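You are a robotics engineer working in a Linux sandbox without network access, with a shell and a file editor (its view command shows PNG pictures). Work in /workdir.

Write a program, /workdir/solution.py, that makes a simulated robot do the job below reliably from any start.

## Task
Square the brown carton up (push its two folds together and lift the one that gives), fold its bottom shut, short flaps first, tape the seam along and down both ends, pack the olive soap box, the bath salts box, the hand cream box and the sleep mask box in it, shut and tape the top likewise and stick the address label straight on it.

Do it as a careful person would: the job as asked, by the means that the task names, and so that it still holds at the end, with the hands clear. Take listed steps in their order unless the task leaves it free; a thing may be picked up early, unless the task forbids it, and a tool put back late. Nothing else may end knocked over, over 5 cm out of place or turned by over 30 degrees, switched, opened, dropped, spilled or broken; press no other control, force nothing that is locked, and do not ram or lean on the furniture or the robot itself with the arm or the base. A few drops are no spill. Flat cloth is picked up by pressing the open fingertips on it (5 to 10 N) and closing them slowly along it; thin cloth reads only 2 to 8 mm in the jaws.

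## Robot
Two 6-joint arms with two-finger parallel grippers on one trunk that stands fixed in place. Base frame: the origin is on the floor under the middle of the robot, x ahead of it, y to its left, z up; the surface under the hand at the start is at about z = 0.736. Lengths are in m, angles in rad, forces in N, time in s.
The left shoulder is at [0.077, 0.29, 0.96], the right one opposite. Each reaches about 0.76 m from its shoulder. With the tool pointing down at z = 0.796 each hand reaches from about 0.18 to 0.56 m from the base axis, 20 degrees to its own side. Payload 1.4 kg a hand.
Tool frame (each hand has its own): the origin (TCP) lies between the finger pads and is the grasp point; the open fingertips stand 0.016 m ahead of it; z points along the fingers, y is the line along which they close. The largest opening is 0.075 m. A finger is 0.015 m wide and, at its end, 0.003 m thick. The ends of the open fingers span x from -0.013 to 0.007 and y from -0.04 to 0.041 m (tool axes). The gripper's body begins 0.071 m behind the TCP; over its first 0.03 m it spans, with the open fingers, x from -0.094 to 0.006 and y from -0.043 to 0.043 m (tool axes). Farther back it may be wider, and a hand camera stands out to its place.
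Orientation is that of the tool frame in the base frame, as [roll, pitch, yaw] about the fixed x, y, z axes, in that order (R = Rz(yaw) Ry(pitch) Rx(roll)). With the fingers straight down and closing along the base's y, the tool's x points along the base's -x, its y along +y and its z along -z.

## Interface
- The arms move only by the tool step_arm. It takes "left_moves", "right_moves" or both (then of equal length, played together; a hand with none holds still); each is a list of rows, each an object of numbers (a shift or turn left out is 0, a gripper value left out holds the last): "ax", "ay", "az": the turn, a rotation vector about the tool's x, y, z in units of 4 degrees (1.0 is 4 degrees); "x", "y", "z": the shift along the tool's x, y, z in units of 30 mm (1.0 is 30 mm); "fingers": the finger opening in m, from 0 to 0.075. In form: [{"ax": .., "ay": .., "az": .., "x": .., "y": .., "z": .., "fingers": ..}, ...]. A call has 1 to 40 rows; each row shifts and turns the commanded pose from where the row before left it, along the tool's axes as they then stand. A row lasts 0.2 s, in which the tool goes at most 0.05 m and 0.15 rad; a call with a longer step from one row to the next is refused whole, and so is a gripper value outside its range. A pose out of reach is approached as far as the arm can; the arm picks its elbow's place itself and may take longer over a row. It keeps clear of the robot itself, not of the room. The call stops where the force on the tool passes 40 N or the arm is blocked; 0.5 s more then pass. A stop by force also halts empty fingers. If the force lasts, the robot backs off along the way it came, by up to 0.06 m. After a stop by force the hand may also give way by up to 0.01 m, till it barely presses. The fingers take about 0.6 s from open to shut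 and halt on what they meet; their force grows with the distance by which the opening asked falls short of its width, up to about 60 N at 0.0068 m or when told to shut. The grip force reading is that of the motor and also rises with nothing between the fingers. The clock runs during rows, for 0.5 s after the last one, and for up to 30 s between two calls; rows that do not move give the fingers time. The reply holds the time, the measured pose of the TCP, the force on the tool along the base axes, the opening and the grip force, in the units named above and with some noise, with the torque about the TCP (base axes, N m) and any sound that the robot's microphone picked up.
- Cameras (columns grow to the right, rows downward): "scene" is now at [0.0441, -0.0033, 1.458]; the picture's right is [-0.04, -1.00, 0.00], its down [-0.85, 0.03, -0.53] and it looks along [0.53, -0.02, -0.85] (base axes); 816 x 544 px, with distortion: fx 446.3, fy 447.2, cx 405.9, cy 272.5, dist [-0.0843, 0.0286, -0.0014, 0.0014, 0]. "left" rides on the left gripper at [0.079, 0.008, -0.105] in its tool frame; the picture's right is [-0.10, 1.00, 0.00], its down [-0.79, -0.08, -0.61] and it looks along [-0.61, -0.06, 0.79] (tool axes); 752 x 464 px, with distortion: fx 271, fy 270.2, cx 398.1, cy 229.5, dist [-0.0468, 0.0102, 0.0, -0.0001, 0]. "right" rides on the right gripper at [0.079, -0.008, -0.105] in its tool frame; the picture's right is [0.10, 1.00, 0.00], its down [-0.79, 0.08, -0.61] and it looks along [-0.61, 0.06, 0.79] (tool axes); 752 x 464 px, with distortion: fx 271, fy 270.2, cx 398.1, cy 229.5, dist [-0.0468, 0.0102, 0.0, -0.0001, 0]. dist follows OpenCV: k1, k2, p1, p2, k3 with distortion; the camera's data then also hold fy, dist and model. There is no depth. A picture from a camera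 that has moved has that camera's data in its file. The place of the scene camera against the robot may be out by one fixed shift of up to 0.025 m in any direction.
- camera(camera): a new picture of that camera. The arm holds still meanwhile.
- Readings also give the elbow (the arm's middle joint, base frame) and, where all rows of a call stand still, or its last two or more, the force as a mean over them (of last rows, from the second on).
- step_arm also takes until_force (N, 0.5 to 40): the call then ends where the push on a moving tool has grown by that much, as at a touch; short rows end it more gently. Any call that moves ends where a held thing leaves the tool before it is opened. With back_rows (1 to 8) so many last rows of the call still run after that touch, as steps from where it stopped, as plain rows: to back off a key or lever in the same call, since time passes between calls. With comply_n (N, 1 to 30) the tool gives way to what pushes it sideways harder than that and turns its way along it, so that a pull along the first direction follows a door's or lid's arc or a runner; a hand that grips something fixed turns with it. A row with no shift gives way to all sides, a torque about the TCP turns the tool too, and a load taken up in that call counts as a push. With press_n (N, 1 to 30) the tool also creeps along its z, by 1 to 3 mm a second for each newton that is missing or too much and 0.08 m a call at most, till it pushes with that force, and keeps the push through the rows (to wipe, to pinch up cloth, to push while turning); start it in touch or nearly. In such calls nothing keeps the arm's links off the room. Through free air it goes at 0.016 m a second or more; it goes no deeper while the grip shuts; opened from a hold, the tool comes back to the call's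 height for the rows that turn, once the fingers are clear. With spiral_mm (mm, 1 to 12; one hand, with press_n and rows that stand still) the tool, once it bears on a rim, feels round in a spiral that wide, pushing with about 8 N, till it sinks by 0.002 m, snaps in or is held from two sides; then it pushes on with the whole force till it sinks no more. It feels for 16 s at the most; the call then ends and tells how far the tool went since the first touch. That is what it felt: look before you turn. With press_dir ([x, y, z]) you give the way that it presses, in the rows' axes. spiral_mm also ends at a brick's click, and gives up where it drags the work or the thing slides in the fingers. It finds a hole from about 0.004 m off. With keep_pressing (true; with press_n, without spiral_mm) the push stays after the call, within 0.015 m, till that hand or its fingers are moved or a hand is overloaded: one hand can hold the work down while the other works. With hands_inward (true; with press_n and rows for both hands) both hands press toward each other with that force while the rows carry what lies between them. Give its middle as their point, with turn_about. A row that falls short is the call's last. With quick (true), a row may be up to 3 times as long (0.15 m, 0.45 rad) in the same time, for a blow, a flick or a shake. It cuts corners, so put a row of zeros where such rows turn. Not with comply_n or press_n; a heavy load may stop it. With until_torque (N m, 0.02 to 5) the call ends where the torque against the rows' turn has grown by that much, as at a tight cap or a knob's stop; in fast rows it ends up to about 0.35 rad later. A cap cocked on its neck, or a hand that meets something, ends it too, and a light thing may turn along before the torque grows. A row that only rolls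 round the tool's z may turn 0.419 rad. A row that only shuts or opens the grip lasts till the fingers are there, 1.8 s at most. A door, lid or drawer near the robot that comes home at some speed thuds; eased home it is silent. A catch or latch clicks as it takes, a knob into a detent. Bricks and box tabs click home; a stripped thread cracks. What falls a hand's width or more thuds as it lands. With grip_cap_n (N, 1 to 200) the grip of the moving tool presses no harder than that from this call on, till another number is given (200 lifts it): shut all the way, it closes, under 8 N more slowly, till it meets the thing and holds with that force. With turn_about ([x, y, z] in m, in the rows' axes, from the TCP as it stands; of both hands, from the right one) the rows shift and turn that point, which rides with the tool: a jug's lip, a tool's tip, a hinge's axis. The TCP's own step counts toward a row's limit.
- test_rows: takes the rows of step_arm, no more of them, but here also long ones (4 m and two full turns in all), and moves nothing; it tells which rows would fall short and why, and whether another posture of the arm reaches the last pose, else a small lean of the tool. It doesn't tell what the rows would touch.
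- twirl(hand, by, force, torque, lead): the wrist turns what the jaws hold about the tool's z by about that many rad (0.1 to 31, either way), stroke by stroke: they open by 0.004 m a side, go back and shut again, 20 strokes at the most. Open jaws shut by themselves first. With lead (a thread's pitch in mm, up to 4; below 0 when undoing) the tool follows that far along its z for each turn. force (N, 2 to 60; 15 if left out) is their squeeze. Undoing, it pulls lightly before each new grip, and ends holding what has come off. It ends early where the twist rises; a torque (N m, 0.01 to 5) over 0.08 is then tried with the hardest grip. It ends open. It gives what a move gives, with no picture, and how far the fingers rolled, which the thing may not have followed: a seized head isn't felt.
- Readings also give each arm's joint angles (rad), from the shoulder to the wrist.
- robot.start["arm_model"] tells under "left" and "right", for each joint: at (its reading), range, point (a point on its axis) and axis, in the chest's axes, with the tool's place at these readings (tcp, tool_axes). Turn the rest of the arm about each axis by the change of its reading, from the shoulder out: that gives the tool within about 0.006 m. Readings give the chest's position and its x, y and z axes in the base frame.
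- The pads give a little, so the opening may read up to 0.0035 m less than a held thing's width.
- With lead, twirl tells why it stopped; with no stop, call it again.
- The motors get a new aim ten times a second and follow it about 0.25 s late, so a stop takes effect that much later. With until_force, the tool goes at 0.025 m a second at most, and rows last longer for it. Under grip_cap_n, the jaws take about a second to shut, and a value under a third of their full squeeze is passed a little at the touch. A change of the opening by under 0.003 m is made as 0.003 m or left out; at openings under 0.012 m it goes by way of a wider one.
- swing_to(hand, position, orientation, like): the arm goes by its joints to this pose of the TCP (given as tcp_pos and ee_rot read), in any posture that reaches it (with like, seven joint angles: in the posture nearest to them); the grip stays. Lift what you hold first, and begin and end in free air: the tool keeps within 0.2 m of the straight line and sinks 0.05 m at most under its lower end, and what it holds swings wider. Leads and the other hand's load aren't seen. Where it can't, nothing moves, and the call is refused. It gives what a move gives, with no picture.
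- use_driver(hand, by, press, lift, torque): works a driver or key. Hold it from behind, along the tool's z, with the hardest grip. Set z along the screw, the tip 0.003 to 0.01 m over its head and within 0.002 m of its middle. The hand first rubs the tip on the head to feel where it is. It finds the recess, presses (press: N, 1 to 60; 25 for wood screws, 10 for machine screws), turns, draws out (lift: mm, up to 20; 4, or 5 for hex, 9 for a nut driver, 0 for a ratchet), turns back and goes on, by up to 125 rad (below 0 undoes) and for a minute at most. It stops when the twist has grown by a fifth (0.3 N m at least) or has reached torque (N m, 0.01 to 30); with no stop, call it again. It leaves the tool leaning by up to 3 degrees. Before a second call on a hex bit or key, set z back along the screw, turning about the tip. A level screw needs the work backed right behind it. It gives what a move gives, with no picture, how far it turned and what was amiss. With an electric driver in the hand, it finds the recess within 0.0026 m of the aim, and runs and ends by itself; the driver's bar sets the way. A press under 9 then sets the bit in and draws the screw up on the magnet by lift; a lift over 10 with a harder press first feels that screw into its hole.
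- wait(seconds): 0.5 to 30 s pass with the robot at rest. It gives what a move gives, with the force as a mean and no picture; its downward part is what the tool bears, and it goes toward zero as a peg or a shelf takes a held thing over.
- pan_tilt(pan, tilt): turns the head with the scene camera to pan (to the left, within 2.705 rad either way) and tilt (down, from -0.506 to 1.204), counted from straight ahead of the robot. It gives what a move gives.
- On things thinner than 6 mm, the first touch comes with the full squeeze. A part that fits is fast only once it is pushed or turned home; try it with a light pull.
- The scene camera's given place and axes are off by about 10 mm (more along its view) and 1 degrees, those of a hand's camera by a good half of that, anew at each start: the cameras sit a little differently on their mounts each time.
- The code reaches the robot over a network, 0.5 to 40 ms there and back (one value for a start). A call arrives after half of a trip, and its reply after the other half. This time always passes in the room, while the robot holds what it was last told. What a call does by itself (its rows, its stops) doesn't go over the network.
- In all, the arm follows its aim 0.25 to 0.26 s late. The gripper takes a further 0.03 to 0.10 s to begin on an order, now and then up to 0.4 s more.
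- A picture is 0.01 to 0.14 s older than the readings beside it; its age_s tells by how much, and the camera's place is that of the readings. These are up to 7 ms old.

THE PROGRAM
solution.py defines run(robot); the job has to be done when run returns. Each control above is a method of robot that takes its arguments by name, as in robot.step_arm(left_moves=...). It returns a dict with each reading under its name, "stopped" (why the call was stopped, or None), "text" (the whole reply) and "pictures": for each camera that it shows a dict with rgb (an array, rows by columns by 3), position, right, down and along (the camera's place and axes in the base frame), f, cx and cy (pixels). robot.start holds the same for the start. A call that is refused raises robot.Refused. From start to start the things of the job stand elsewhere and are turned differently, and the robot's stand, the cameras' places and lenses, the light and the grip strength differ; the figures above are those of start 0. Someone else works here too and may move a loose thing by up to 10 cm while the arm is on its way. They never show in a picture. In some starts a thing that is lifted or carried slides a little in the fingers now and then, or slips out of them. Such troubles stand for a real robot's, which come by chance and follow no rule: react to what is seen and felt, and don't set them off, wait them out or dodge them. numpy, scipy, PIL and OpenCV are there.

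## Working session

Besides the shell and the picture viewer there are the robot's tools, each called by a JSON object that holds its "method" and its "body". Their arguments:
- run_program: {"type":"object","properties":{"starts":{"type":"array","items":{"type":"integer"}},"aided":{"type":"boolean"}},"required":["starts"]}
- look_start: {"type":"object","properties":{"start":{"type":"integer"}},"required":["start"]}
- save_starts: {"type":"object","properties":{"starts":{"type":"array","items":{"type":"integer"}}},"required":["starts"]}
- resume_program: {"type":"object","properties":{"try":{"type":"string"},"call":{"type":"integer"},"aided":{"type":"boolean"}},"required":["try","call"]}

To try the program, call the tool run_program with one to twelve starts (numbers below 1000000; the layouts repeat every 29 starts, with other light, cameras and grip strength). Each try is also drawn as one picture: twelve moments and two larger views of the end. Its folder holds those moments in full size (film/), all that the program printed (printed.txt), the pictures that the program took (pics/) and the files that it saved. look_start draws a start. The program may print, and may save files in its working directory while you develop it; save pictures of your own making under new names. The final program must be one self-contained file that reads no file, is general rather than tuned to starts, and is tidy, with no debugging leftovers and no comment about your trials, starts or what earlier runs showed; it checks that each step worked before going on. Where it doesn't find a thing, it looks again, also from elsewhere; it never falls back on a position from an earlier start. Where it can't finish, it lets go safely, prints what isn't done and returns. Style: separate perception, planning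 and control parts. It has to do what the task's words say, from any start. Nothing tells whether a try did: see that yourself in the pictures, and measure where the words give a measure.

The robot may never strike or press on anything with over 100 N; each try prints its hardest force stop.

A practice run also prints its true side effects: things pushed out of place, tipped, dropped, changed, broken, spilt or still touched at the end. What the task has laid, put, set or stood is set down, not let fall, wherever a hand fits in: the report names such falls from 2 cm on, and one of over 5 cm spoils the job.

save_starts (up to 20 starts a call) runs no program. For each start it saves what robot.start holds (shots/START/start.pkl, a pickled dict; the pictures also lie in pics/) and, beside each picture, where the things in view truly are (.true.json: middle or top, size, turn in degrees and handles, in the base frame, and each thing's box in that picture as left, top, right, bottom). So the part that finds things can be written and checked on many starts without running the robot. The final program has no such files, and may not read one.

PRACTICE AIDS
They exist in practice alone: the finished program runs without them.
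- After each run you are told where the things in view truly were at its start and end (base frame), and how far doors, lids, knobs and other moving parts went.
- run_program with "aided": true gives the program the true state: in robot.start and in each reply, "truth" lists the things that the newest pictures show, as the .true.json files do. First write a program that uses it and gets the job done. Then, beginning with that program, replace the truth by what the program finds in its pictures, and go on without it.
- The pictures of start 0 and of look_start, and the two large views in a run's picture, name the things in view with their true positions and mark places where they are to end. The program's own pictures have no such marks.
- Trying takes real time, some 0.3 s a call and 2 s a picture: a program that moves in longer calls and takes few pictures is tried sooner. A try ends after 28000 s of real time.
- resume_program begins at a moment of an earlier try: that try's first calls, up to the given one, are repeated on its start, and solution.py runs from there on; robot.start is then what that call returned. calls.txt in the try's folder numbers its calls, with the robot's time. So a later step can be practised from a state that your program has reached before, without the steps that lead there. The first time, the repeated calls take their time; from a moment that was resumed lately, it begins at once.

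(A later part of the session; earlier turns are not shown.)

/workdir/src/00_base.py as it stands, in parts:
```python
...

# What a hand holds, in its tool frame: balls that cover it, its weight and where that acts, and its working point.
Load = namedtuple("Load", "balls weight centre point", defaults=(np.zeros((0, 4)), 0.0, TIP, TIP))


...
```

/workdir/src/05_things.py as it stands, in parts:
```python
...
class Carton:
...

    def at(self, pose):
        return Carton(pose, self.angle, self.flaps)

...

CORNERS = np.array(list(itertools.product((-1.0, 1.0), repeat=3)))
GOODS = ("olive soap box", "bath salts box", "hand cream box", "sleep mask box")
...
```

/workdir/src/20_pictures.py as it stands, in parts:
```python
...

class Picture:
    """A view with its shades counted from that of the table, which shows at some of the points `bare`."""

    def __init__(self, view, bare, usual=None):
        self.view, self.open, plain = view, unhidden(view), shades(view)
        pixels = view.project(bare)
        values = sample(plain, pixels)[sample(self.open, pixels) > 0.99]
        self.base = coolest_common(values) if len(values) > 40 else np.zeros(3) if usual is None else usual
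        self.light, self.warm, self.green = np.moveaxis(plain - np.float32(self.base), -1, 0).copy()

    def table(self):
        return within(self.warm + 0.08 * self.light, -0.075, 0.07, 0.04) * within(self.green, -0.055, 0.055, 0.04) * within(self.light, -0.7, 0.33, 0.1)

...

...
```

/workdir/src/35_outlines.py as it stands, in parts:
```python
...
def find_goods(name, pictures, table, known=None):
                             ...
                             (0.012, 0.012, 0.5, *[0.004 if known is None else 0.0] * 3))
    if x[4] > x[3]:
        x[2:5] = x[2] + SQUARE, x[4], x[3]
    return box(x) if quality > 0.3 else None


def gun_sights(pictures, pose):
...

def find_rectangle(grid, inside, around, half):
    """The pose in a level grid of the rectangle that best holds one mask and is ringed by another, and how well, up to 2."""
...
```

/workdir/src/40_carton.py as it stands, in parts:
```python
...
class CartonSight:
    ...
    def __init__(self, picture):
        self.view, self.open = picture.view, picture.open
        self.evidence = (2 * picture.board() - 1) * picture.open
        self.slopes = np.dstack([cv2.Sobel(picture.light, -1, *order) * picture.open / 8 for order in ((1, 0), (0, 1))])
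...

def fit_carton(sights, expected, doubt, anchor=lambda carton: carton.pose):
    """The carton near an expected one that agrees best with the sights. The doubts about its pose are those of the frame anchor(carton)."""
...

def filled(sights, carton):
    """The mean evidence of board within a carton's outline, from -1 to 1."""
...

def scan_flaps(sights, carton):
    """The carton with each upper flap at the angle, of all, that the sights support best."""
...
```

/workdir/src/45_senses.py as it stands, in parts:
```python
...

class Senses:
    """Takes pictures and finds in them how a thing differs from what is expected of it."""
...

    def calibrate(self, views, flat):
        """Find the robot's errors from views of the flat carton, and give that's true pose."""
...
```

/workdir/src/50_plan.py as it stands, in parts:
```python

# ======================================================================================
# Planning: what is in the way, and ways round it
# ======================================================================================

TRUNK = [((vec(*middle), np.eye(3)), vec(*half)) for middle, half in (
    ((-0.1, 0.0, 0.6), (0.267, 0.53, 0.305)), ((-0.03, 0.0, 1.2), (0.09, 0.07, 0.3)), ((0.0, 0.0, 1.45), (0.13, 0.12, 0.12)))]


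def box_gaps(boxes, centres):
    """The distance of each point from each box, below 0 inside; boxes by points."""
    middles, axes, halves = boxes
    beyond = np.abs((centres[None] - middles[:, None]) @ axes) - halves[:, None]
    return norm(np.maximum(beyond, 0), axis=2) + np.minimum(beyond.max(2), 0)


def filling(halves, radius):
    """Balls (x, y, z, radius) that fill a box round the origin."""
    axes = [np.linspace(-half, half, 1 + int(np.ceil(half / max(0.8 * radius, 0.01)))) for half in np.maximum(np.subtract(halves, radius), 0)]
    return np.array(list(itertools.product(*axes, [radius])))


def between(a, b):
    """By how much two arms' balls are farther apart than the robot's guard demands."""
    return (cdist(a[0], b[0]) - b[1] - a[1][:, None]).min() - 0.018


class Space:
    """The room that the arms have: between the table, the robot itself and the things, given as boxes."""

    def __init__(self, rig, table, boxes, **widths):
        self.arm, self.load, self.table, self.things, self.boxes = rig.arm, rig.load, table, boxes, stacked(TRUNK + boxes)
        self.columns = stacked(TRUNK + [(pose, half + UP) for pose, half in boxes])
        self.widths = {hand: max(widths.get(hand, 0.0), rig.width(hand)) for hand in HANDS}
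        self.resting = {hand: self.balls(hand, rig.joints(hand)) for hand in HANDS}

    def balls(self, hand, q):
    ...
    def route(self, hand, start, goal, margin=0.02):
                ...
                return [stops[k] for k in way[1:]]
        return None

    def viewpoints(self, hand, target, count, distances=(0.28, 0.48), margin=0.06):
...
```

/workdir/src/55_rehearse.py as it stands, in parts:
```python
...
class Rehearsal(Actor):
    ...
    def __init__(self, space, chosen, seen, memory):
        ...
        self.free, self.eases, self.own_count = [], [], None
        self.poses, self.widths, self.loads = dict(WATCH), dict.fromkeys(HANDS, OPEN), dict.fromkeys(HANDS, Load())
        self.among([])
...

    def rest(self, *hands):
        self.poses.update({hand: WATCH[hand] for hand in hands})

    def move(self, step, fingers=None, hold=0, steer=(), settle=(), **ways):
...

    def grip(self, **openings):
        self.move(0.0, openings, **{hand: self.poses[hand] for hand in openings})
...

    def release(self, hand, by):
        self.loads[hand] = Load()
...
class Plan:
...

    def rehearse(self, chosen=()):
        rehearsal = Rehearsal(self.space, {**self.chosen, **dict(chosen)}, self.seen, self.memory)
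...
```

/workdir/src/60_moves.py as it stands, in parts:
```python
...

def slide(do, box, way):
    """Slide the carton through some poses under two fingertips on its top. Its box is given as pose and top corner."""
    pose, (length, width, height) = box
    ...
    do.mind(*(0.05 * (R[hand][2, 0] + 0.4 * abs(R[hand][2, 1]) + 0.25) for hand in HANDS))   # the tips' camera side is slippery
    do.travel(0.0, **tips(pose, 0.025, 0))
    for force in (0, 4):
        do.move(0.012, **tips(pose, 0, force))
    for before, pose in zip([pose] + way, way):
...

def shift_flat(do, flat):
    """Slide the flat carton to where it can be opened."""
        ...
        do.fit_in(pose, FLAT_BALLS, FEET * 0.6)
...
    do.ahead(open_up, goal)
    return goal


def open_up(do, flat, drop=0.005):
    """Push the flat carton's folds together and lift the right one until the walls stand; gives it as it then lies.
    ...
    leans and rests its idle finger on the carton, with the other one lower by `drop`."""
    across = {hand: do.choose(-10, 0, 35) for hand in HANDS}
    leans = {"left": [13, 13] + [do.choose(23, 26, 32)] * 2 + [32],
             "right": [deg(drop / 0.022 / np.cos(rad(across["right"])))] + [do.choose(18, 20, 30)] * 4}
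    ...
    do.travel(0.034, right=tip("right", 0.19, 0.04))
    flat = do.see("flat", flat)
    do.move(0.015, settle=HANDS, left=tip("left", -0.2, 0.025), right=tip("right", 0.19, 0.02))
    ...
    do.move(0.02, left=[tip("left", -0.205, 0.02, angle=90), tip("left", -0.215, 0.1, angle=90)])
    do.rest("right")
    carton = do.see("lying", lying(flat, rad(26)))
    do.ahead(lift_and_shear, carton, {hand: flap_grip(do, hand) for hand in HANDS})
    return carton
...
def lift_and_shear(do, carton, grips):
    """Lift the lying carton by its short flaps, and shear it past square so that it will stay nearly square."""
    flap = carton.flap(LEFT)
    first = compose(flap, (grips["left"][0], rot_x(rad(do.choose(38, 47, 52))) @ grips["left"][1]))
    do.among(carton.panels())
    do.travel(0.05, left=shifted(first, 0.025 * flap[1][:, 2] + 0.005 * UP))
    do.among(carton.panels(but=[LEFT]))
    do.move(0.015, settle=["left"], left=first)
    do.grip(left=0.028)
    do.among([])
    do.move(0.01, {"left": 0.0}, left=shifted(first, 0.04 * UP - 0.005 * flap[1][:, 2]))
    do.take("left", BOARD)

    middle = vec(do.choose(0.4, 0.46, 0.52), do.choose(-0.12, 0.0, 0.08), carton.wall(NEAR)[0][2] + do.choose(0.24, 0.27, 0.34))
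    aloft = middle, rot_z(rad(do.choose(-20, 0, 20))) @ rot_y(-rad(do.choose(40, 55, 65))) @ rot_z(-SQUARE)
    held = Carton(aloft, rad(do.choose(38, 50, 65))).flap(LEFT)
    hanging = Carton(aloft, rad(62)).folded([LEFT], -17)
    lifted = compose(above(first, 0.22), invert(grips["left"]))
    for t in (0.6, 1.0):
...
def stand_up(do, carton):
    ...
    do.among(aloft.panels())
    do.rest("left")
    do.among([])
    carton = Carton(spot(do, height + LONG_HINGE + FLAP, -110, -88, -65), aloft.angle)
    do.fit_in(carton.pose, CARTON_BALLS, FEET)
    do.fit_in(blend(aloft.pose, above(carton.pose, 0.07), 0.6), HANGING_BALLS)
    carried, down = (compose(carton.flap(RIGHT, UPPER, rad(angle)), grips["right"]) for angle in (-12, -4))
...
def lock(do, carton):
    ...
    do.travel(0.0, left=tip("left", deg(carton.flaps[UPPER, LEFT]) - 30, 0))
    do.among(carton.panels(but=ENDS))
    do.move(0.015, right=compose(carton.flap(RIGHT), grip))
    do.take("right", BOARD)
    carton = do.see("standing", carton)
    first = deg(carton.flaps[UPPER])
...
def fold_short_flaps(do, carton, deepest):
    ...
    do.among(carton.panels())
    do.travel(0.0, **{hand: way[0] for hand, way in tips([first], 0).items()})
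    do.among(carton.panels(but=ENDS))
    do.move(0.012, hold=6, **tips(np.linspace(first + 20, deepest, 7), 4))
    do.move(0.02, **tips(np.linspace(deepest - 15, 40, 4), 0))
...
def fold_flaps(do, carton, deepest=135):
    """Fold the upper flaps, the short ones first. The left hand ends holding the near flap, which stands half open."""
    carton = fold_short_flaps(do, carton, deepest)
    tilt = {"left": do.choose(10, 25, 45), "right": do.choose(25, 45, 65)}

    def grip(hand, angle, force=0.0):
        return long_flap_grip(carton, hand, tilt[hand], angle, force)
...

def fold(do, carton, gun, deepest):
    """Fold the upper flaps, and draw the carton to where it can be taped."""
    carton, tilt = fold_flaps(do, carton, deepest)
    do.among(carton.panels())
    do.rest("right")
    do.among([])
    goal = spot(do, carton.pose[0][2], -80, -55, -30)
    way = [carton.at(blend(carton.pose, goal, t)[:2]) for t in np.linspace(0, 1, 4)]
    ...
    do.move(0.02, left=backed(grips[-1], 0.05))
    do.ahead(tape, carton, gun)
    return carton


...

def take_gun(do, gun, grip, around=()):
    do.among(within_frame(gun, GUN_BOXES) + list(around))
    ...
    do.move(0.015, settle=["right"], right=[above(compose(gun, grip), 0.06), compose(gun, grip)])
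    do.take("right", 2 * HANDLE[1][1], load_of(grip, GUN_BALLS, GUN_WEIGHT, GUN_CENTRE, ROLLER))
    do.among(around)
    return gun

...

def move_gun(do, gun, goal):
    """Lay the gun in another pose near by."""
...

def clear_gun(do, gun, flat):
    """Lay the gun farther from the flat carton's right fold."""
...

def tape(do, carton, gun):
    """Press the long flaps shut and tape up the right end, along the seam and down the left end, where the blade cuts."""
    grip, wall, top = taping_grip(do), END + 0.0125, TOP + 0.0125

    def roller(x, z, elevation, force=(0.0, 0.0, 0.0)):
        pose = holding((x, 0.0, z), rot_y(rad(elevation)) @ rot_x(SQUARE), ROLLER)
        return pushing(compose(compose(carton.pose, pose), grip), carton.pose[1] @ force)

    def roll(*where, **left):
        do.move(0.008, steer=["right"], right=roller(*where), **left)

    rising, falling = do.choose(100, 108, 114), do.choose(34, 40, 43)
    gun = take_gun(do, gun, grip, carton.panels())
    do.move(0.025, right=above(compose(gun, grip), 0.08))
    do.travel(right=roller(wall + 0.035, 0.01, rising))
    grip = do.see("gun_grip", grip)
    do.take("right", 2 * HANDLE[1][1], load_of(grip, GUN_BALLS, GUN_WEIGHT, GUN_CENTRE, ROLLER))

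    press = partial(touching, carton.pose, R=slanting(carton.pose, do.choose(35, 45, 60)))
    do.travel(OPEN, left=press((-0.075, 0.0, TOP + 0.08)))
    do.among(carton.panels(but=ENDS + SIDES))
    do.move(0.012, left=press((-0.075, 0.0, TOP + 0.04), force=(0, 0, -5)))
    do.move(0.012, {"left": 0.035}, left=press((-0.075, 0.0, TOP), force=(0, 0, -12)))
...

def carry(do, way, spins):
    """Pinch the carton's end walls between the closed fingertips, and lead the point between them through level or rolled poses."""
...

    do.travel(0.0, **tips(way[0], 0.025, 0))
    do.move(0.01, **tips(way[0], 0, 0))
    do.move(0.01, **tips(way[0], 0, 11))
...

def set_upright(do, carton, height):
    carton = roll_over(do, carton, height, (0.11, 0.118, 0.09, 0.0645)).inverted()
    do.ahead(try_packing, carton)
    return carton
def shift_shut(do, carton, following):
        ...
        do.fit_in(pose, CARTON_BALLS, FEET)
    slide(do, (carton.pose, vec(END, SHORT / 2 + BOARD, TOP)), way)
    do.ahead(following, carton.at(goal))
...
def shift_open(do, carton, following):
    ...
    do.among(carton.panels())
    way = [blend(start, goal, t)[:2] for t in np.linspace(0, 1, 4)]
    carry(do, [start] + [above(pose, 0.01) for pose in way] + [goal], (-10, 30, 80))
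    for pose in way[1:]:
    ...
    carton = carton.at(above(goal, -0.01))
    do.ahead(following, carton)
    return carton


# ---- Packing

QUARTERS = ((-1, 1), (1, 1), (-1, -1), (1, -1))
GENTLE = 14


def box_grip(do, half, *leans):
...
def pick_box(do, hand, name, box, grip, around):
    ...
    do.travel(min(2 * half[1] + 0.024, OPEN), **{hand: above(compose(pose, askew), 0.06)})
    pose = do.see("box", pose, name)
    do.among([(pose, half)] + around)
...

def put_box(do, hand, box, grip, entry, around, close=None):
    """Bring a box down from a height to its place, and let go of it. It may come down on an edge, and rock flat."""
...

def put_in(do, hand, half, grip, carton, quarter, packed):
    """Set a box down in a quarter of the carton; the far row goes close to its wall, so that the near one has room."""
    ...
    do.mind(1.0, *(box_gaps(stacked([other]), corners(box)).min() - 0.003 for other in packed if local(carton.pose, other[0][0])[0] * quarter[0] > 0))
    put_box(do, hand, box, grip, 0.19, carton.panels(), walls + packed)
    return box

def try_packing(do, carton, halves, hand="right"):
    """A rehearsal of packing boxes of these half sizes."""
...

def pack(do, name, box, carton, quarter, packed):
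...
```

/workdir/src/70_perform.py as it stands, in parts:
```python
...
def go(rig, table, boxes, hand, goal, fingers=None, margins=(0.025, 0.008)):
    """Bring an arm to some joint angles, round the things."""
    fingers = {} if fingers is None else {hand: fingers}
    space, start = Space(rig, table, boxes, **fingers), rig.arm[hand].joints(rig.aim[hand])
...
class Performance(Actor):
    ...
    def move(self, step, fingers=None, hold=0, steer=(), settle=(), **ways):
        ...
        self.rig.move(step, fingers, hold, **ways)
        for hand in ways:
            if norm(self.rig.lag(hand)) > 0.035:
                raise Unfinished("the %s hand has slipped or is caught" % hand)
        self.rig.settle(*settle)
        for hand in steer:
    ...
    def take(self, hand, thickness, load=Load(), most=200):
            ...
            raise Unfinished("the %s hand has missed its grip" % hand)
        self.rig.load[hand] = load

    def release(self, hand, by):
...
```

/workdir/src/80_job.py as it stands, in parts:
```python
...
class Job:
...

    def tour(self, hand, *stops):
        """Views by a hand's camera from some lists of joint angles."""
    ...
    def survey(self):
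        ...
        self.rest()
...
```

View /workdir/tmp/m0.png

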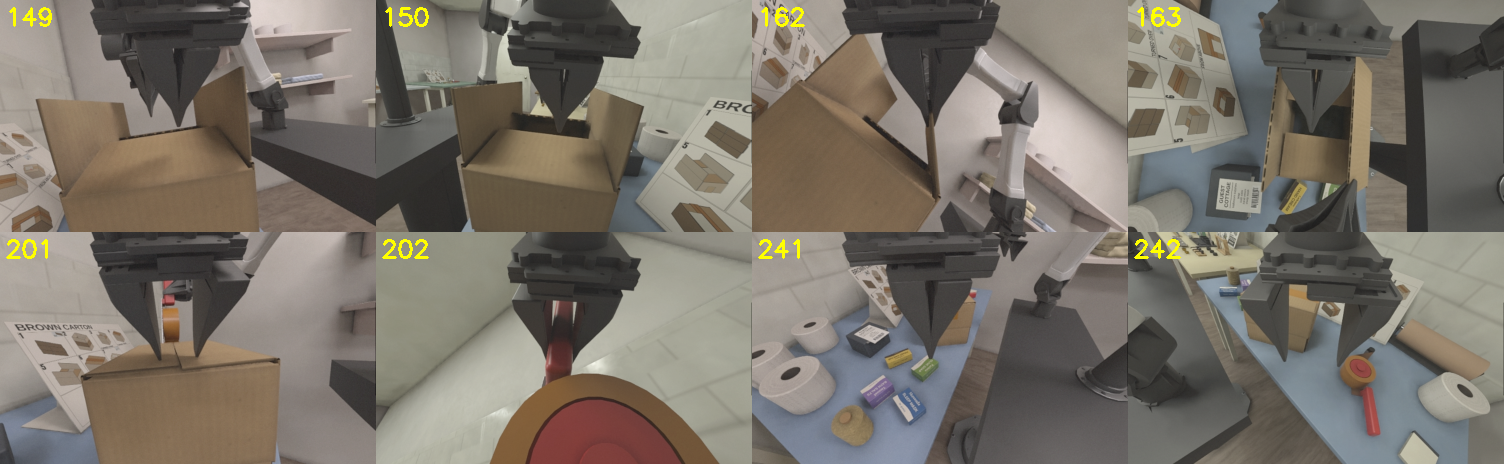

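```bash
cd /workdir && cp -r src tmp/src_069 && cat > tmp/e.py <<'E'
import sys;sys.path.insert(0,'/workdir/dev')
from sub import *
# ---- base
sub('00','''# What a hand holds, in its tool frame: balls that cover it, its weight and where that acts, and its working point.
Load = namedtuple("Load", "balls weight centre point", defaults=(np.zeros((0, 4)), 0.0, TIP, TIP))''',
'''# What a hand holds, in its tool frame: balls that cover it, its weight and where that acts, and its working point.
# `source` is the pose in which the hand took it.
Load = namedtuple("Load", "balls weight centre point source", defaults=(np.zeros((0, 4)), 0.0, TIP, TIP, None))''')
sub('05','''    def at(self, pose):''','''    def footing(self, height):
        """The level pose under its middle."""
        return vec(*self.pose[0][:2], height), rot_z(heading(self.pose[1][:, 0]))

    def stands(self):
        return self.pose[1][2, 2] > 0.9

    def shut(self, end):
        return self.flaps[end, list(SIDES)].min() > rad(78)

    def at(self, pose):''')
sub('05','''CORNERS = np.array''','''def flat_of(carton):
    """The pose that the lying carton has when it is flat."""
    R = rot_z(heading(carton.pose[1][:, 0]))
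    return carton.wall(NEAR)[0] + R @ (SHORT / 2, 0.0, -BOARD / 2), R


def ways_to_rest(carton, height):
    """How else the carton may have come to rest at its place."""
    spot = carton.footing(height)
    standing = Carton(above(spot, LONG_HINGE + FLAP))
    if not (carton.shut(UPPER) or carton.shut(LOWER)):
        return [lying(spot, rad(angle)) for angle in (2, 26, 60)] + [Carton(standing.pose, rad(angle)) for angle in (55, 82)]
    standing = standing.folded(range(4), 90)
    return [standing, standing.at(compose(spot, ((SHORT / 2 + BOARD) * UP, rot_x(-SQUARE)))), standing.inverted().at(above(spot, TOP))]


CORNERS = np.array''')
# ---- pictures
between('20','class Picture:','    def table(self)','''class Picture:
    """A view with its shades counted from that of the table, which shows at some of the points `bare`, much as `usual`."""

    def __init__(self, view, bare, usual=None):
        self.view, self.open, plain = view, unhidden(view), shades(view)
        pixels = view.project(bare)
        values = sample(plain, pixels)[sample(self.open, pixels) > 0.99]
        values = values if usual is None else values[(np.abs(values - usual) < (0.3, 0.07, 0.04)).all(1)]
        self.base = coolest_common(values) if len(values) > 40 else np.zeros(3) if usual is None else usual
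        self.light, self.warm, self.green = np.moveaxis(plain - np.float32(self.base), -1, 0).copy()

''')
sub('35','def find_rectangle','''def find_gun_grip(pictures, hand, grip):
    """The hand's pose on the gun that it holds, which may have slid and tipped between the fingers; or None."""
    def pose(x):
        return compose(hand, compose((vec(x[0], 0.0, x[1]), rot_y(x[2])), invert(grip)))

    x, quality = fit_outline(lambda x: [place(pose(x), part) for part in GUN_PARTS], gun_sights(pictures, pose(np.zeros(3))),
                             [np.zeros(3)], (0.005, 0.003, 0.08), 0.3)
    return compose(invert(pose(x)), hand) if quality > 0.45 else None


def find_rectangle''')
sub('40','self.evidence = (2 * picture.board() - 1) * picture.open','self.evidence = (2 * picture.board() - 1) * (1 - picture.red()) * picture.open')
between('40','def filled','def scan_flaps','''def agreement(sights, carton):
    """The share of a carton's outline that has board inside it and none outside."""
    sums = np.zeros(2)
    for sight in sights:
        _, pixels, steps, normals, outward = sight.edges(stacked(carton.panels()))
        weights = outward * norm(steps, axis=1) * sight.weight(carton)
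        sums += weights @ sight.profiles(pixels, steps, normals, vec(-0.26, 0.26) / sight.weight(carton))[0] @ (0.5, -0.5), np.abs(weights).sum()
    return sums[0] / (sums[1] + 1)


''')
open('/workdir/src/40_carton.py','a').write('''

def find_carton(sights, guesses, doubt):
    """The carton at rest: as the first guess has it if that agrees with the sights, else as the best of them has it; or None."""
    def fitted(carton):
        for _ in range(2):
            carton = fit_carton(sights, carton, doubt(carton))
            scanned = scan_flaps(sights, carton) if carton.stands() else carton
            if np.abs(scanned.flaps - carton.flaps).max() < 0.01:
                return carton
            carton = scanned
        return fit_carton(sights, carton, doubt(carton))

    carton = fitted(guesses[0])
    if agreement(sights, carton) < 0.75:
        carton = max([carton] + [fitted(place_carton(sights, guess, 0.06)) for guess in guesses], key=partial(support, sights))
    return carton if agreement(sights, carton) > 0.5 else None


def tape_shares(pictures, carton):
    """How much of the right end's strip, of the seam and of the left end's strip is taped; None for what is not in sight."""
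    down, along = np.linspace(0.04, 0.015, 6), np.linspace(-0.1, 0.1, 21)
    shares = []
    for normal, line in ((X, [(END, 0.0, z) for z in down]), (UP, [(x, 0.0, TOP) for x in along]), (-X, [(-END, 0.0, z) for z in down])):
        points = place(carton.pose, np.array(line)[:, None] + np.outer((-0.005, 0.005, -0.06, 0.06), Y))
        worths = [unit(local(carton.pose, picture.view.pose[0]) - line[0]) @ normal * sample(picture.open, picture.view.project(points)).min()
                  for picture in pictures]
        best = pictures[np.argmax(worths)]
        warmth = sample(best.warm, best.view.project(points))
        shares.append(np.mean(warmth[:, :2] > np.median(warmth[:, 2:]) + 0.12) if max(worths) > 0.2 else None)
    return shares
''')
sub('40','''def fit_carton(sights, expected, doubt, anchor=lambda carton: carton.pose):''','''def fit_carton(sights, expected, doubt, anchor=lambda carton: carton.wall(NEAR)):''')
# ---- senses
between('45','class Senses','    def calibrate','''def near(seen, expected, name):
    """A pose that was seen, unless the thing has been moved."""
    if np.max(np.divide(apart(found(seen, name), expected), (0.035, 0.3))) > 1:
        raise Unfinished("the %s is not where it was" % name)
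    return seen


def doubts_at_rest(carton):
    rigid = carton.shut(LOWER) or carton.flaps[UPPER, list(ENDS)].min() > 1
    return doubts(angle=0.7 if rigid else 6, flaps=8 if carton.stands() and not carton.shut(UPPER) else 2)


class Senses:
    """Takes pictures and finds in them how a thing differs from what is expected of it."""

    def __init__(self, rig):
        self.rig, self.table, self.usual = rig, None, {}

    def picture(self, view):
        return Picture(view, self.table.bare, self.usual.get(view.name))

    def pictures(self, *cameras):
        cameras = cameras or [camera for camera in CAMERAS if camera == "scene" or not len(self.rig.load[camera].balls)]
        return [self.picture(self.rig.look(camera)) for camera in cameras]

    def lags(self, expected):
        """Where the hands are, less where they were aimed."""
        return {hand: self.rig.lag(hand) for hand in expected}

    def carton(self, expected):
        """The carton on the table."""
        sights = list(map(CartonSight, self.pictures()))
        carton = fit_carton(sights, expected, doubts_at_rest(expected))
        near(carton.wall(NEAR) if agreement(sights, carton) > 0.45 else None, expected.wall(NEAR), "carton")
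        return carton

    def hanging(self, expected):
        """The carton as it hangs by its left flap."""
        sights = list(map(CartonSight, self.pictures()))
        carton = fit_carton(sights, expected, doubts(0.006, 0.006, 6, 6, 10, (1, 1, 1, 6)), lambda carton: carton.flap(LEFT))
        return found(carton if agreement(sights, carton) > 0.5 else None, "carton in the hand")

    def gun(self, expected):
        return near(find_gun(self.pictures("scene", "right"), self.table), expected, "tape gun")

    def gun_grip(self, expected):
        return found(find_gun_grip(self.pictures(*CAMERAS), self.rig.pose("right"), expected), "tape gun in the hand")

    def box(self, expected, name, half, hand):
        return near(found(find_goods(name, self.pictures("scene", hand), self.table, (expected, half)), name)[0], expected, name)

    def label(self, expected):
        return near(fit_label(self.pictures("scene", "left"), expected, (0.008, 0.008, 0.0005, 0.08)), expected, "label")

''')
sub('35','''    if x[4] > x[3]:
        x[2:5] = x[2] + SQUARE, x[4], x[3]
''','''    if x[4] > x[3]:
        x[2:5] = x[2] + SQUARE, x[4], x[3]
    if known is not None and known[0][1][:, 0] @ rot_z(x[2])[:, 0] < 0:
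        x[2] += np.pi
''')
# ---- space
open('/workdir/src/50_plan.py','a').write('''
    def free_places(self, wish, spread, balls, feet, margin):
        """Level poses on the table, the nearest to a wish first, in which a thing's balls are clear of the others."""
        for z in sorted(np.random.default_rng(2).normal(0, 1, (1500, 3)), key=norm):
            pose = wish[0] + (*(z[:2] * spread[:2]), 0.0), rot_z(z[2] * spread[2]) @ wish[1]
            if self.table.inset(place(pose, feet)).min() > 0.012 and self.clearance(place(pose, balls[:, :3]), balls[:, 3], True) > margin:
                yield pose
''')
sub('55','''    def rehearse(self, chosen=()):''','''    def within(self, space):
        """The same plan among other things."""
        plan = Plan(space, self.manoeuvre)
        plan.chosen = dict(self.chosen)
        return plan

    def rehearse(self, chosen=()):''')
# ---- performance
sub('70','''        self.rig.load[hand] = load
''','''        self.rig.load[hand] = load._replace(source=self.rig.load[hand].source or self.rig.aim[hand][:2])
''')
sub('70','''        for hand in ways:
            if norm''','''        for hand in ways:
            if self.rig.load[hand].source and self.rig.width(hand) < 0.0002:
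                raise Unfinished("the %s hand has lost its hold" % hand)
            if norm''')
sub('70','''    def rest(self, *hands):
        for hand in hands:
            self.go(hand, WATCH[hand])''','''    def rest(self, *hands):
        for hand in hands:
            self.go(hand, WATCH[hand], 0.0)''')
sub('70','''    fingers = {} if fingers is None else {hand: fingers}''','''    fingers = {} if fingers is None or abs(fingers - rig.width(hand)) < 0.002 else {hand: fingers}''')
sub('55','dict(WATCH), dict.fromkeys(HANDS, OPEN)','dict(WATCH), dict.fromkeys(HANDS, 0.0)')
# ---- moves
sub('60','''def slide(do, box, way):
    """Slide the carton through some poses under two fingertips on its top. Its box is given as pose and top corner."""''','''def slide(do, carton, box, way):
    """Slide the carton through some poses under two fingertips on its top. Its box is given as pose and top corner."""''')
sub('60','''    do.travel(0.0, **tips(pose, 0.025, 0))
''','''    do.travel(0.0, **tips(pose, 0.025, 0))
    do.see("carton", carton)
''')
between('60','def shift_flat','    bulge','''def shift_flat(do, carton, following):
    """Slide the flat carton to where a manoeuvre can follow."""
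    flat = flat_of(carton)
    goal = spot(do, flat[0][2], -120, -90, -60)
''')
sub('60','''    slide(do, (flat, FLAT_HALF * (1, 1, 1.6)), way)
    do.ahead(open_up, goal)
    return goal''','''    slide(do, carton, (flat, FLAT_HALF * (1, 1, 1.6)), way)
    do.ahead(following, carton.moved(flat, goal))
    return carton.moved(flat, goal)''')
sub('60','slide(do, (carton.pose','slide(do, carton, (carton.pose')
sub('60','def open_up(do, flat, drop=0.005):','def open_up(do, carton, drop):')
sub('60','''    across = {hand: do.choose(-10, 0, 35) for hand in HANDS}
''','''    flat, across = flat_of(carton), {hand: do.choose(-10, 0, 35) for hand in HANDS}
''')
sub('60','flat = do.see("flat", flat)','flat = flat_of(do.see("carton", carton))')
sub('60','''        return None
    for stage in ((40''','''        return lying(flat, carton.angle)
    for stage in ((40''')
sub('60','''    do.rest("right")
    carton = do.see("lying", lying(flat, rad(26)))
''','''    carton = lying(flat, rad(26))
''')
between('60','    flap = carton.flap(LEFT)\n','    middle = vec(do.choose(0.4','''    own = grips["left"][0], rot_x(rad(do.choose(64, 73, 78)) - carton.angle) @ grips["left"][1]
    outward = carton.pose[1][:, 2]
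    do.among(carton.panels())
    do.travel(0.05, left=shifted(compose(carton.flap(LEFT), own), 0.025 * outward + 0.005 * UP))
    carton = do.see("carton", carton)
    first = compose(carton.flap(LEFT), own)
    do.among(carton.panels(but=[LEFT]))
    do.move(0.015, settle=["left"], left=first)
    do.grip(left=0.028)
    do.among([])
    do.move(0.01, {"left": 0.0}, left=shifted(first, 0.04 * UP - 0.005 * outward))
    do.take("left", BOARD, Load(weight=0.5))

''')
s=open('/workdir/src/60_moves.py').read().replace('do.see("standing"','do.see("carton"');open('/workdir/src/60_moves.py','w').write(s)
sub('60','''    do.among(carton.panels(but=ENDS))
    do.move(0.015, right=compose(carton.flap(RIGHT), grip))
    do.take("right", BOARD)
''','''    carton = do.see("carton", carton)
    do.among(carton.panels(but=ENDS))
    do.move(0.015, right=compose(carton.flap(RIGHT), grip))
    do.take("right", BOARD)
''')
sub('60','''tips([first], 0).items()})
''','''tips([first], 0).items()})
    carton = do.see("carton", carton)
''')
between('60','    carton = fold_short_flaps(do, carton, deepest)','    def grip(hand, angle','''    tilt = {"left": do.choose(10, 25, 45), "right": do.choose(25, 45, 65)}

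''')
between('60','''    carton = do.see("carton", carton)
    do.among(carton.panels())
    R = slanting(carton.pose, -do.choose(22''','''    carton = do.see("carton", carton.folded([NEAR], 45))''','''    if carton.flaps[UPPER, list(SIDES)].max() < rad(15):
        carton = do.see("carton", fold_short_flaps(do, carton, deepest))
        do.among(carton.panels())
        R = slanting(carton.pose, -do.choose(22, 30, 38), do.choose(-10, 0, 25))
        do.travel(right=touching(carton.pose, (-0.05, 0.03, SHORT_HINGE + 0.05), R))
        do.among(carton.panels(but=ENDS))
        do.move(0.012, right=touching(carton.pose, (-0.05, 0.03, SHORT_HINGE - 0.02), R, -3 * UP))
        seize("left", do.choose(-15, 0, 20))
        do.move(0.02, right=touching(carton.pose, (-0.02, 0.035, SHORT_HINGE + 0.1), R))
    else:
        do.among(carton.panels())
        seize("left", 0)
''')
sub('60','''def fold(do, carton, gun, deepest):
    """Fold the upper flaps, and draw the carton to where it can be taped."""
    carton, tilt = fold_flaps(do, carton, deepest)
    do.among(carton.panels())
    do.rest("right")
    do.among([])
''','''def draw(do, carton, tilt, following):
    """Draw the carton by its near flap, which the left hand holds, to where a manoeuvre can follow."""
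    do.among([])
''')
sub('60','''    do.ahead(tape, carton, gun)
    return carton
''','''    do.ahead(following, carton)
    return carton


def fold(do, carton, deepest):
    carton, tilt = fold_flaps(do, carton, deepest)
    do.among(carton.panels())
    do.rest("right")
    return draw(do, carton, tilt, lambda do, carton: run_tape(do, carton, taping_grip(do)))
''')
between('60','def clear_gun','    def roller','''def tape(do, carton, gun):
    grip = taping_grip(do)
    gun = take_gun(do, gun, grip, carton.panels())
    do.move(0.025, right=above(compose(gun, grip), 0.08))
    carton, grip = run_tape(do, carton, grip)
    do.travel(right=above(compose(gun, grip), 0.05))
    lay_gun(do, gun, grip, carton.panels())
    return carton


def run_tape(do, carton, grip):
    """Press the long flaps shut and tape up the right end, along the seam and down the left end, where the blade cuts."""
    wall, top = END + 0.0125, TOP + 0.0125

''')
sub('60','''    gun = take_gun(do, gun, grip, carton.panels())
    do.move(0.025, right=above(compose(gun, grip), 0.08))
    do.travel(right=roller(wall + 0.035, 0.01, rising))
    grip = do.see("gun_grip", grip)
    do.take("right", 2 * HANDLE[1][1], load_of(grip, GUN_BALLS, GUN_WEIGHT, GUN_CENTRE, ROLLER))
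''','''    do.among(carton.panels())
    do.bear("right", gun_load(grip))
    do.travel(right=roller(wall + 0.035, 0.01, rising))
    grip = do.see("gun_grip", grip)
    do.bear("right", gun_load(grip))
''')
sub('60','''    do.travel(OPEN, left=press((-0.075, 0.0, TOP + 0.08)))
''','''    do.travel(OPEN, left=press((-0.075, 0.0, TOP + 0.08)))
    do.see("carton", carton)
''')
sub('60','''    do.rest("left")
    do.travel(right=above(compose(gun, grip), 0.05))
    lay_gun(do, gun, grip, carton.panels())
    return carton
''','''    do.rest("left")
    return carton, grip
''')
sub('60','do.take("right", 2 * HANDLE[1][1], load_of(grip, GUN_BALLS, GUN_WEIGHT, GUN_CENTRE, ROLLER))','do.take("right", 2 * HANDLE[1][1], gun_load(grip))')
sub('60','def take_gun','''def gun_load(grip):
    return load_of(grip, GUN_BALLS, GUN_WEIGHT, GUN_CENTRE, ROLLER)


def take_gun''')
sub('60','def carry(do, way, spins):','def carry(do, carton, way, spins):')
sub('60','''    do.travel(0.0, **tips(way[0], 0.025, 0))
''','''    do.among(carton.panels())
    do.travel(0.0, **tips(way[0], 0.025, 0))
    do.see("carton", carton)
''')
sub('60','''    do.among(carton.panels())
    carry(do, [start] + way,''','''    carry(do, carton, [start] + way,''')
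sub('60','''    do.among(carton.panels())
    way = [blend(start, goal, t)[:2] for t in np.linspace(0, 1, 4)]
    carry(do, [start]''','''    way = [blend(start, goal, t)[:2] for t in np.linspace(0, 1, 4)]
    carry(do, carton, [start]''')
sub('60','def set_upright(do, carton, height):','def set_upright(do, carton, height, following):')
sub('60','do.ahead(try_packing, carton)','do.ahead(following, carton)')
sub('60','hand="right"):','hand):')
sub('60','do.see("box", pose, name)','do.see("box", pose, name, half, hand)')
sub('60','def put_box(do, hand, box, grip, entry, around, close=None):','def put_box(do, hand, box, grip, entry, carton, close=None):')
between('60','''    do.among(around)
    do.travel(**{hand: over})''','def put_in','''    do.among(carton.panels())
    do.travel(**{hand: over})
    if close:
        do.see("carton", carton)
        do.among(close)
    try:
        do.move(0.015, settle=[hand], **{hand: way[1:3]})
        do.move(0.01, **{hand: way[3:] + [pose]})
        do.release(hand, 0.011)
    finally:
        do.withdraw(hand, way[::-1])


''')
sub('60','0.19, carton.panels(), walls + packed)','0.19, carton, walls + packed)')
between('60','def pack(','','''def pack(do, carton, hand, name, box, packed):
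    grip = box_grip(do, box[1], -30, -10, 20)
    pick_box(do, hand, name, box, grip, carton.panels())
    return put_in(do, hand, box[1], grip, carton, QUARTERS[len(packed)], packed)


def move_box(do, carton, hand, name, box, goal):
    grip = box_grip(do, box[1], -30, 0, 50)
    pick_box(do, hand, name, box, grip, carton.panels())
    put_box(do, hand, (goal, box[1]), grip, 0.06, carton)
    return goal


# ---- Labelling

LABEL_LOAD = Load(np.array([(0.0, 0.0, 0.075, 0.05)]))


def pinch(label, hold, x, z, pitch):
    """The left hand's pose at the label's free end; `hold` is its turn and its offset across the label."""
    return compose(label, holding((x, hold[1], z), tool(hold[0], pitch, 90)))


def take_label(do, carton, label):
    """Peel the label off its feeder by its free end; gives the hold on it."""
    hold, pitch = (do.choose(-25, 0, 25), do.choose(-0.015, 0.0, 0.015)), do.choose(52, 65, 75)
    do.among(carton.panels() + within_frame(label, [FEEDER]))
    do.travel(0.036, left=pinch(label, hold, -0.075, 0.002, pitch))
    at = partial(pinch, do.see("label", label), hold, pitch=pitch)
    do.move(0.012, settle=["left"], left=[at(-0.07, -0.003), at(-0.039, -0.003)])
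    do.take("left", 0.0)
    do.move(0.008, left=[at(-0.044, 0.017), at(-0.059, 0.057)])
    do.move(0.015, left=at(-0.099, 0.137))
    do.bear("left", LABEL_LOAD)
    do.ahead(lay_label, carton, hold)
    return hold


def lay_label(do, carton, hold):
    """Lay the label on the near half of the top and dab it down; gives its pose."""
    pitch, lean = do.choose(52, 60, 66), do.choose(5, 25, 45)

    def goal():
        return compose(carton.pose, (vec(0.0, -0.037, TOP), np.eye(3)))

    def at(*points):
        return [pinch(goal(), hold, x, z, pitch) for x, z in points]

    def dabs(*places):
        R = slanting(goal(), -lean, 0, 180)
        return [touching(goal(), (x, 0.0, z), R, -force * UP) for x in places for z, force in ((0.014, 0), (0, 0), (0, 7), (0.014, 0))]

    do.among(carton.panels())
    do.bear("left", LABEL_LOAD)
    do.travel(0.045, right=above(dabs(0.12)[0], 0.035))
    do.travel(left=at((-0.013, 0.11))[0])
    carton = do.see("carton", carton)
    do.bear("left", Load())
    do.move(0.01, left=at((-0.013, 0.062), (-0.029, 0.04), (-0.038, 0.012)))
    do.move(0.015, right=dabs(0.04, 0.015)[:-1])
    do.release("left", 0.014)
    do.move(0.01, left=at((-0.075, 0.018), (-0.13, 0.06)))
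    do.rest("left")
    do.move(0.015, right=dabs(0.015, -0.01, -0.03, -0.05)[3:])
    return goal()


# ---- Getting clear after a trouble

def back_off(do, poses):
    """Lift the hands from where they are."""
    do.move(0.015, **{hand: above(backed(pose, do.choose(0.0, 0.04, 0.06)), do.choose(0.0, 0.05, 0.06)) for hand, pose in poses.items()})


def put_back(do, hand, source):
    do.travel(**{hand: above(source, 0.06)})
    do.move(0.012, **{hand: above(source, 0.002)})
    do.release(hand, 0.03)
''')
sub('55','''    def release(self, hand, by):''','''    def bear(self, hand, load):
        self.loads[hand] = load

    def withdraw(self, hand, way):
        self.move(0.0, **{hand: way})

    def release(self, hand, by):''')
sub('70','''        self.rig.load[hand] = load._replace''','''        self.bear(hand, load)

    def bear(self, hand, load):
        """Say what a shut hand holds."""
        self.rig.load[hand] = load._replace''')
sub('70','''    def grip(self, **openings):''','''    def withdraw(self, hand, way):
        """Move up along the part of a way that lies above the hand."""
        self.rig.move(0.015, **{hand: [pose for pose in way[:-1] if pose[0][2] > self.rig.pose(hand)[0][2]] + way[-1:]})

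    def grip(self, **openings):''')
# ---- job
s=open('/workdir/src/80_job.py').read()
survey=s[s.index('    def tour('):s.index('    def move_gun')]
survey=survey.replace('''        pictures = [senses.picture(view) for view in views]
''','''        pictures = [senses.picture(view) for view in views]
        senses.usual = {camera: np.median([picture.base for picture in pictures if picture.view.name == camera], 0) for camera in CAMERAS}
''').replace('self.flat = senses.calibrate(views, flat)','flat = senses.calibrate(views, flat)').replace('self.flat[0][2])','flat[0][2])').replace('''        self.table.carve(pictures, self.things()''','''        self.carton = lying(flat, rad(2))
        self.table.carve(pictures, self.things()''')
open('/workdir/src/80_job.py','w').write('''

# ======================================================================================
# The job
# ======================================================================================

ASIDE = {"left": (vec(0.18, 0.52, 1.0), tool(55, 10)), "right": (vec(0.17, -0.55, 1.0), tool(-60, 10))}
ROUGH_TABLE_HEIGHT = 0.736


class Bench:
    """What is known of the things on the table, and looking for them."""

    def __init__(self, rig, senses):
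        self.rig, self.senses = rig, senses
        self.table = self.carton = self.gun = self.gun_home = self.label = self.label_hold = None
        self.goods, self.packed = {}, {}

    def things(self, *but):
        if self.carton is None:
            return []
        named = {name: [box] for name, box in self.goods.items()}
        named["carton"] = [self.carton.bounds()]
        named["gun"] = within_frame(self.gun, GUN_BOXES)
        named["label"] = within_frame(self.label, [FEEDER]) + [(self.label, LABEL_HALF)]
        return [box for name, boxes in named.items() if name not in but for box in boxes]

    def space(self, *but):
        return Space(self.rig, self.table, self.things(*but))

    def rest(self):
        for hand in HANDS:
            go(self.rig, self.table, self.things("carton") + self.carton.panels(), hand, self.rig.arm[hand].joints(WATCH[hand]), 0.0)

'''+survey+'''    def find(self, name, finder, *places):
        """What finder(pictures) gives; if that is nothing, the hands' cameras look at some places from elsewhere."""
        self.rest()
        pictures = self.senses.pictures()
        for hand in HANDS:
            thing = finder(pictures)
            if thing is not None:
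                return thing
            views = self.tour(hand, *(self.space().viewpoints(hand, point, 2, (0.28, 0.42), 0.05) for point in places))
            pictures += map(self.senses.picture, views + [self.rig.look()])
        return found(finder(pictures), name)

    def find_carton(self, expected):
        self.carton, guesses = expected, [expected] + ways_to_rest(expected, self.table.height)
        self.carton = self.find("carton", lambda pictures: find_carton(list(map(CartonSight, pictures)), guesses, doubts_at_rest), expected.pose[0])

    def find_gun(self, expected):
        self.gun = expected
        self.gun = self.find("tape gun", partial(find_gun, table=self.table), expected[0])

    def find_box(self, name, expected):
        """Find one of the goods that is not yet packed, on the table or in the carton."""
        self.goods[name] = box = expected, self.goods[name][1]
        self.goods[name] = box = self.find(name, partial(find_goods, name, table=self.table, known=box), expected[0], self.carton.pose[0])
        if self.carton.shut(LOWER) and (np.abs(local(self.carton.pose, box[0][0])) < (LONG / 2, SHORT / 2, 1.0)).all():
            self.note_packed(name, box)

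    def note_packed(self, name, box):
        self.packed[name] = compose(invert(self.carton.pose), box[0]), self.goods.pop(name)[1]

    def find_all(self):
        """Find the things anew: any of them may have been moved."""
        self.find_carton(self.carton)
        untouched = self.gun is self.gun_home
        self.find_gun(self.gun)
        self.gun_home = self.gun if untouched else self.gun_home
        for name, (pose, _) in list(self.goods.items()):
            self.find_box(name, pose)
        if not self.label_hold:
            self.label = self.find("label", partial(find_label, table=self.table), self.label[0])


def merit(plan):
    """0 for a plan with room enough, and less by what it lacks; more so where it lacks it itself than in what is to follow."""
    return min(plan.ease(with_following=False) - TIGHT / 4, 0) + min(plan.ease() + TIGHT / 2, 0)


def both_ways(box):
    return [((box[0][0], box[0][1] @ rot_z(half)), box[1]) for half in (0, np.pi)]


class Job(Bench):
    """The steps of the job. Each goes on from how the things are, and raises Unfinished unless it sees that it is done."""

    attempt = 0

    # ---- Planning and making room

    def plan(self, handled, *manoeuvres, attempts=2):
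        return best_plan(self.space(*handled), manoeuvres, attempts)

    def perform(self, plan):
        if plan.ease(with_following=False) < -TIGHT * (1 + self.attempt / 2):
            raise Unfinished("the arms have no room for it")
        return plan.manoeuvre(Performance(self.rig, self.senses, plan))

    def arrange(self, handled, *manoeuvres):
        """The plan for the first of some manoeuvres that has room enough, for which the goods and the gun are moved if need be."""
        loose, options = [name for name in ("gun", *self.goods) if name not in handled], []
        for manoeuvre, ignored in itertools.product(manoeuvres, ([], loose)[:1 + bool(loose)]):
            plan = self.plan(handled + ignored, manoeuvre, attempts=1 + min(self.attempt, 2))
            options.append((merit(plan) - TIGHT / 2 * len(options), plan, ignored))
            if max(option[0] for option in options) >= -TIGHT / 2 * len(options):
                break
        _, plan, ignored = max(options, key=lambda option: option[0])

        def ease_with(boxes):
            return plan.within(Space(self.rig, self.table, plan.space.things + boxes)).ease() - min(plan.ease(), TIGHT)

        for name in ignored:
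            if ease_with(within_frame(self.gun, GUN_BOXES) if name == "gun" else [self.goods[name]]) < -0.001:
                (self.lay_gun_ready if name == "gun" else partial(self.lay_box_ready, name, "left"))(
                    lambda boxes: ease_with([(pose, half + 0.01) for pose, half in boxes]) > -0.001)
        return plan.within(self.space(*handled))

    def work_on_carton(self, manoeuvre, shift=None, *handled):
        """Perform a manoeuvre on the carton, after shifting that to a better place if need be."""
        for shifts in ([shift] * bool(shift), []):
            direct = partial(manoeuvre, carton=self.carton)
            plan = self.arrange(["carton", *handled], direct, *(partial(one, carton=self.carton, following=manoeuvre) for one in shifts))
            if plan.manoeuvre is direct:
                return self.perform(plan)
            self.find_carton(self.perform(plan))

    def move_gun(self, *goals):
        self.find_gun(self.perform(self.plan(["gun"], *(partial(move_gun, gun=self.gun, goal=goal) for goal in goals))))

    def gun_is_ready(self, gun):
        return Plan(self.space("gun", "carton"), lambda do: take_gun(do, gun, taping_grip(do))).ease() > TIGHT

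    def lay_gun_ready(self, harmless=lambda boxes: True):
        """Lay the gun out of the way, and so that it can be taken for taping."""
        wish = vec(0.46, -0.58, self.gun[0][2]), rot_z(rad(40))
        places = self.space("gun").free_places(wish, (0.06, 0.06, 0.3), GUN_BALLS, GUN_FEET, 0.012)
        places = (gun for gun in places if self.gun_is_ready((gun[0], rot_z(-0.1) @ gun[1])) and harmless(within_frame(gun, GUN_BOXES)))
        self.move_gun(*itertools.islice(places, 5))

    def lay_box_ready(self, name, taker, harmless=lambda boxes: True):
        """Lay one of the goods where a hand can easily take it."""
        (middle, _), half = box = self.goods[name]
        space, wish = self.space(name), vec(0.36, 0.25 if taker == "left" else -0.02, middle[2])

        def handy(box):
            return Plan(space, lambda do: pick_box(do, taker, name, box, box_grip(do, half, -30, -10, 20), [])).ease() > TIGHT

        places = space.free_places((wish, np.eye(3)), (0.08, 0.08, 2.0), filling(half, 0.012), CORNERS[::2] * half, 0.025)
        goals = list(itertools.islice((pose for pose in places if any(map(handy, both_ways((pose, half)))) and harmless([(pose, half)])), 4))
        self.find_box(name, self.perform(self.plan(["carton", name], *(
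            partial(move_box, carton=self.carton, hand=hand, name=name, box=source, goal=goal)
            for hand in self.hands_for(middle) for pose in goals for source in both_ways(box) for goal, _ in both_ways((pose, half))), attempts=1)))

    def hands_for(self, point):
        return [hand for hand in HANDS if norm((point - self.rig.arm[hand].shoulder)[:2]) < 0.7]

    # ---- The steps

    def square_up(self):
        if not self.carton.stands() and self.carton.angle < rad(17):
            self.find_carton(self.work_on_carton(partial(open_up, drop=(0.005, 0.0062, 0.004)[self.attempt % 3]), shift_flat))
            if self.carton.angle < rad(17):
                raise Unfinished("it has stayed flat")
        if not self.carton.stands():
            self.find_carton(self.work_on_carton(stand_up))
        if self.carton.stands() and self.carton.flaps[UPPER, RIGHT] < rad(25):
            self.find_carton(self.work_on_carton(lock))
        if not self.carton.stands() or abs(self.carton.angle - SQUARE) > rad(8):
            raise Unfinished("it does not stand square")

    def fold(self):
        """Fold the upper flaps so far that they can be pressed shut."""
        def folded():
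            return self.carton.flaps[UPPER, list(SIDES)].min() > rad(30) and self.carton.flaps[UPPER, list(ENDS)].min() > rad(55)

        if not folded():
            tallest = max((2 * half[2] for _, half in self.packed.values()), default=0.0)
            deepest = 90 + deg(np.arcsin(min((2 * SHORT_HINGE - BOARD - tallest) / FLAP, 0.7)))
            self.find_carton(self.work_on_carton(partial(fold, deepest=deepest), shift_open))
        if not folded():
            raise Unfinished("the flaps have sprung back")

    def seal(self):
        if not self.gun_is_ready(self.gun):
            self.lay_gun_ready()
        self.fold()
        self.find_carton(self.work_on_carton(partial(tape, gun=self.gun), shift_open, "gun"))
        shares = [share for share in tape_shares(self.senses.pictures(), self.carton) if share is not None]
        if not self.carton.shut(UPPER) or min(shares, default=0.0) < 0.7:
            raise Unfinished("the tape does not hold all the way")

    def turn_over(self):
        height, halves = self.table.height, [self.goods[name][1] for name in GOODS]
        if self.carton.stands() and self.carton.shut(UPPER):
            self.find_carton(self.work_on_carton(partial(lay_down, height=height), shift_shut))
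        if not self.carton.stands():
            self.find_carton(self.perform(self.plan(["carton"], *(
                partial(set_upright, carton=self.carton, height=height, following=partial(try_packing, halves=halves, hand=hand))
                for hand in HANDS), attempts=1)))
        if not (self.carton.stands() and self.carton.shut(LOWER)):
            raise Unfinished("it does not stand on its bottom")

    def pack(self, name):
        for moves_left in (2, 1, 0):
            if name in self.packed:
                return
            box, packed = self.goods[name], within_frame(self.carton.pose, self.packed.values())
            plan = self.plan(["carton", name], *(partial(pack, carton=self.carton, hand=hand, name=name, box=one, packed=packed)
                                                 for hand in self.hands_for(box[0][0]) for one in both_ways(box)), attempts=1)
            if plan.ease() > 0 or not moves_left:
                self.note_packed(name, self.perform(plan))
                self.find_carton(self.carton)
                return
            trials = [partial(try_packing, halves=[box[1]], hand=hand, packed=packed) for hand in HANDS]
            trial = self.plan(["carton"], *(partial(one, carton=self.carton) for one in trials))
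            if trial.ease() > 0:
                self.lay_box_ready(name, trial.manoeuvre.keywords["hand"])
            else:
                self.find_carton(self.perform(self.plan(["carton"], *(partial(shift_open, carton=self.carton, following=one) for one in trials))))

    def stick_label(self):
        self.label_hold = self.label_hold or self.work_on_carton(partial(take_label, label=self.label), shift_shut, "label")
        goal = self.perform(self.plan(["carton"], partial(lay_label, carton=self.carton, hold=self.label_hold)))
        label = self.find("label on the carton", partial(fit_label, guess=goal, spread=(0.01, 0.01, 0.0005, 0.1)), goal[0])
        if apart(label, goal)[1] > rad(10):
            print("The label is not straight.")

    def return_gun(self):
        self.move_gun(self.gun_home)
        near(self.gun, self.gun_home, "tape gun")

    def steps(self):
        return [("finding the things", self.survey), ("squaring the carton up", self.square_up),
                ("shutting and taping the bottom", self.seal), ("turning the carton over", self.turn_over),
                *(("packing the " + name, partial(self.pack, name)) for name in GOODS),
                ("shutting and taping the top", self.seal), ("sticking the label on", self.stick_label),
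                ("putting the tape gun back", self.return_gun)]

    # ---- Troubles

    def let_go(self):
        """Stop pushing, put back what is carried, and lift the hands off the work. Only the label stays in the fingers."""
        rig = self.rig
        for hand in HANDS:
            rig.aim[hand], rig.trim[hand] = rig.pose(hand), np.zeros(6)
            rig.load[hand] = rig.load[hand] if rig.width(hand) > 0.0002 else Load()
        rig.move(**rig.aim)
        for hand in sorted(HANDS, key=lambda hand: rig.load[hand].weight):
            load, do = rig.load[hand], Performance(rig, self.senses, Plan(self.space(), None))
            if load.weight:
                do.plan = Plan(Space(rig, self.table, [box for box in self.things() if norm(box[0][0] - load.source[0]) > 0.03]), None)
            ...

    def carry_out(self, name, step):
        """Try a step until it is done; gives whether it is."""
        for self.attempt in range(6):
            try:
                if self.attempt and self.carton:
                    self.find_all()
                step()
                return True
            except (Unfinished, self.rig.robot.Refused) as trouble:
                print("Trouble with %s: %s." % (name, trouble))
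                self.let_go()
        return False


def run(robot):
    rig = Rig(robot)
    job = Job(rig, Senses(rig))
    undone = list(itertools.dropwhile(lambda step: job.carry_out(*step), job.steps()))
    if len(undone) > 1 and job.gun is not job.gun_home and job.carry_out(*undone[-1]):
        undone.pop()
    print("Not done: %s." % ", ".join(name for name, _ in undone) if undone else "All done.")
''')
E
python3 tmp/e.py
```

```text
(no output)
```

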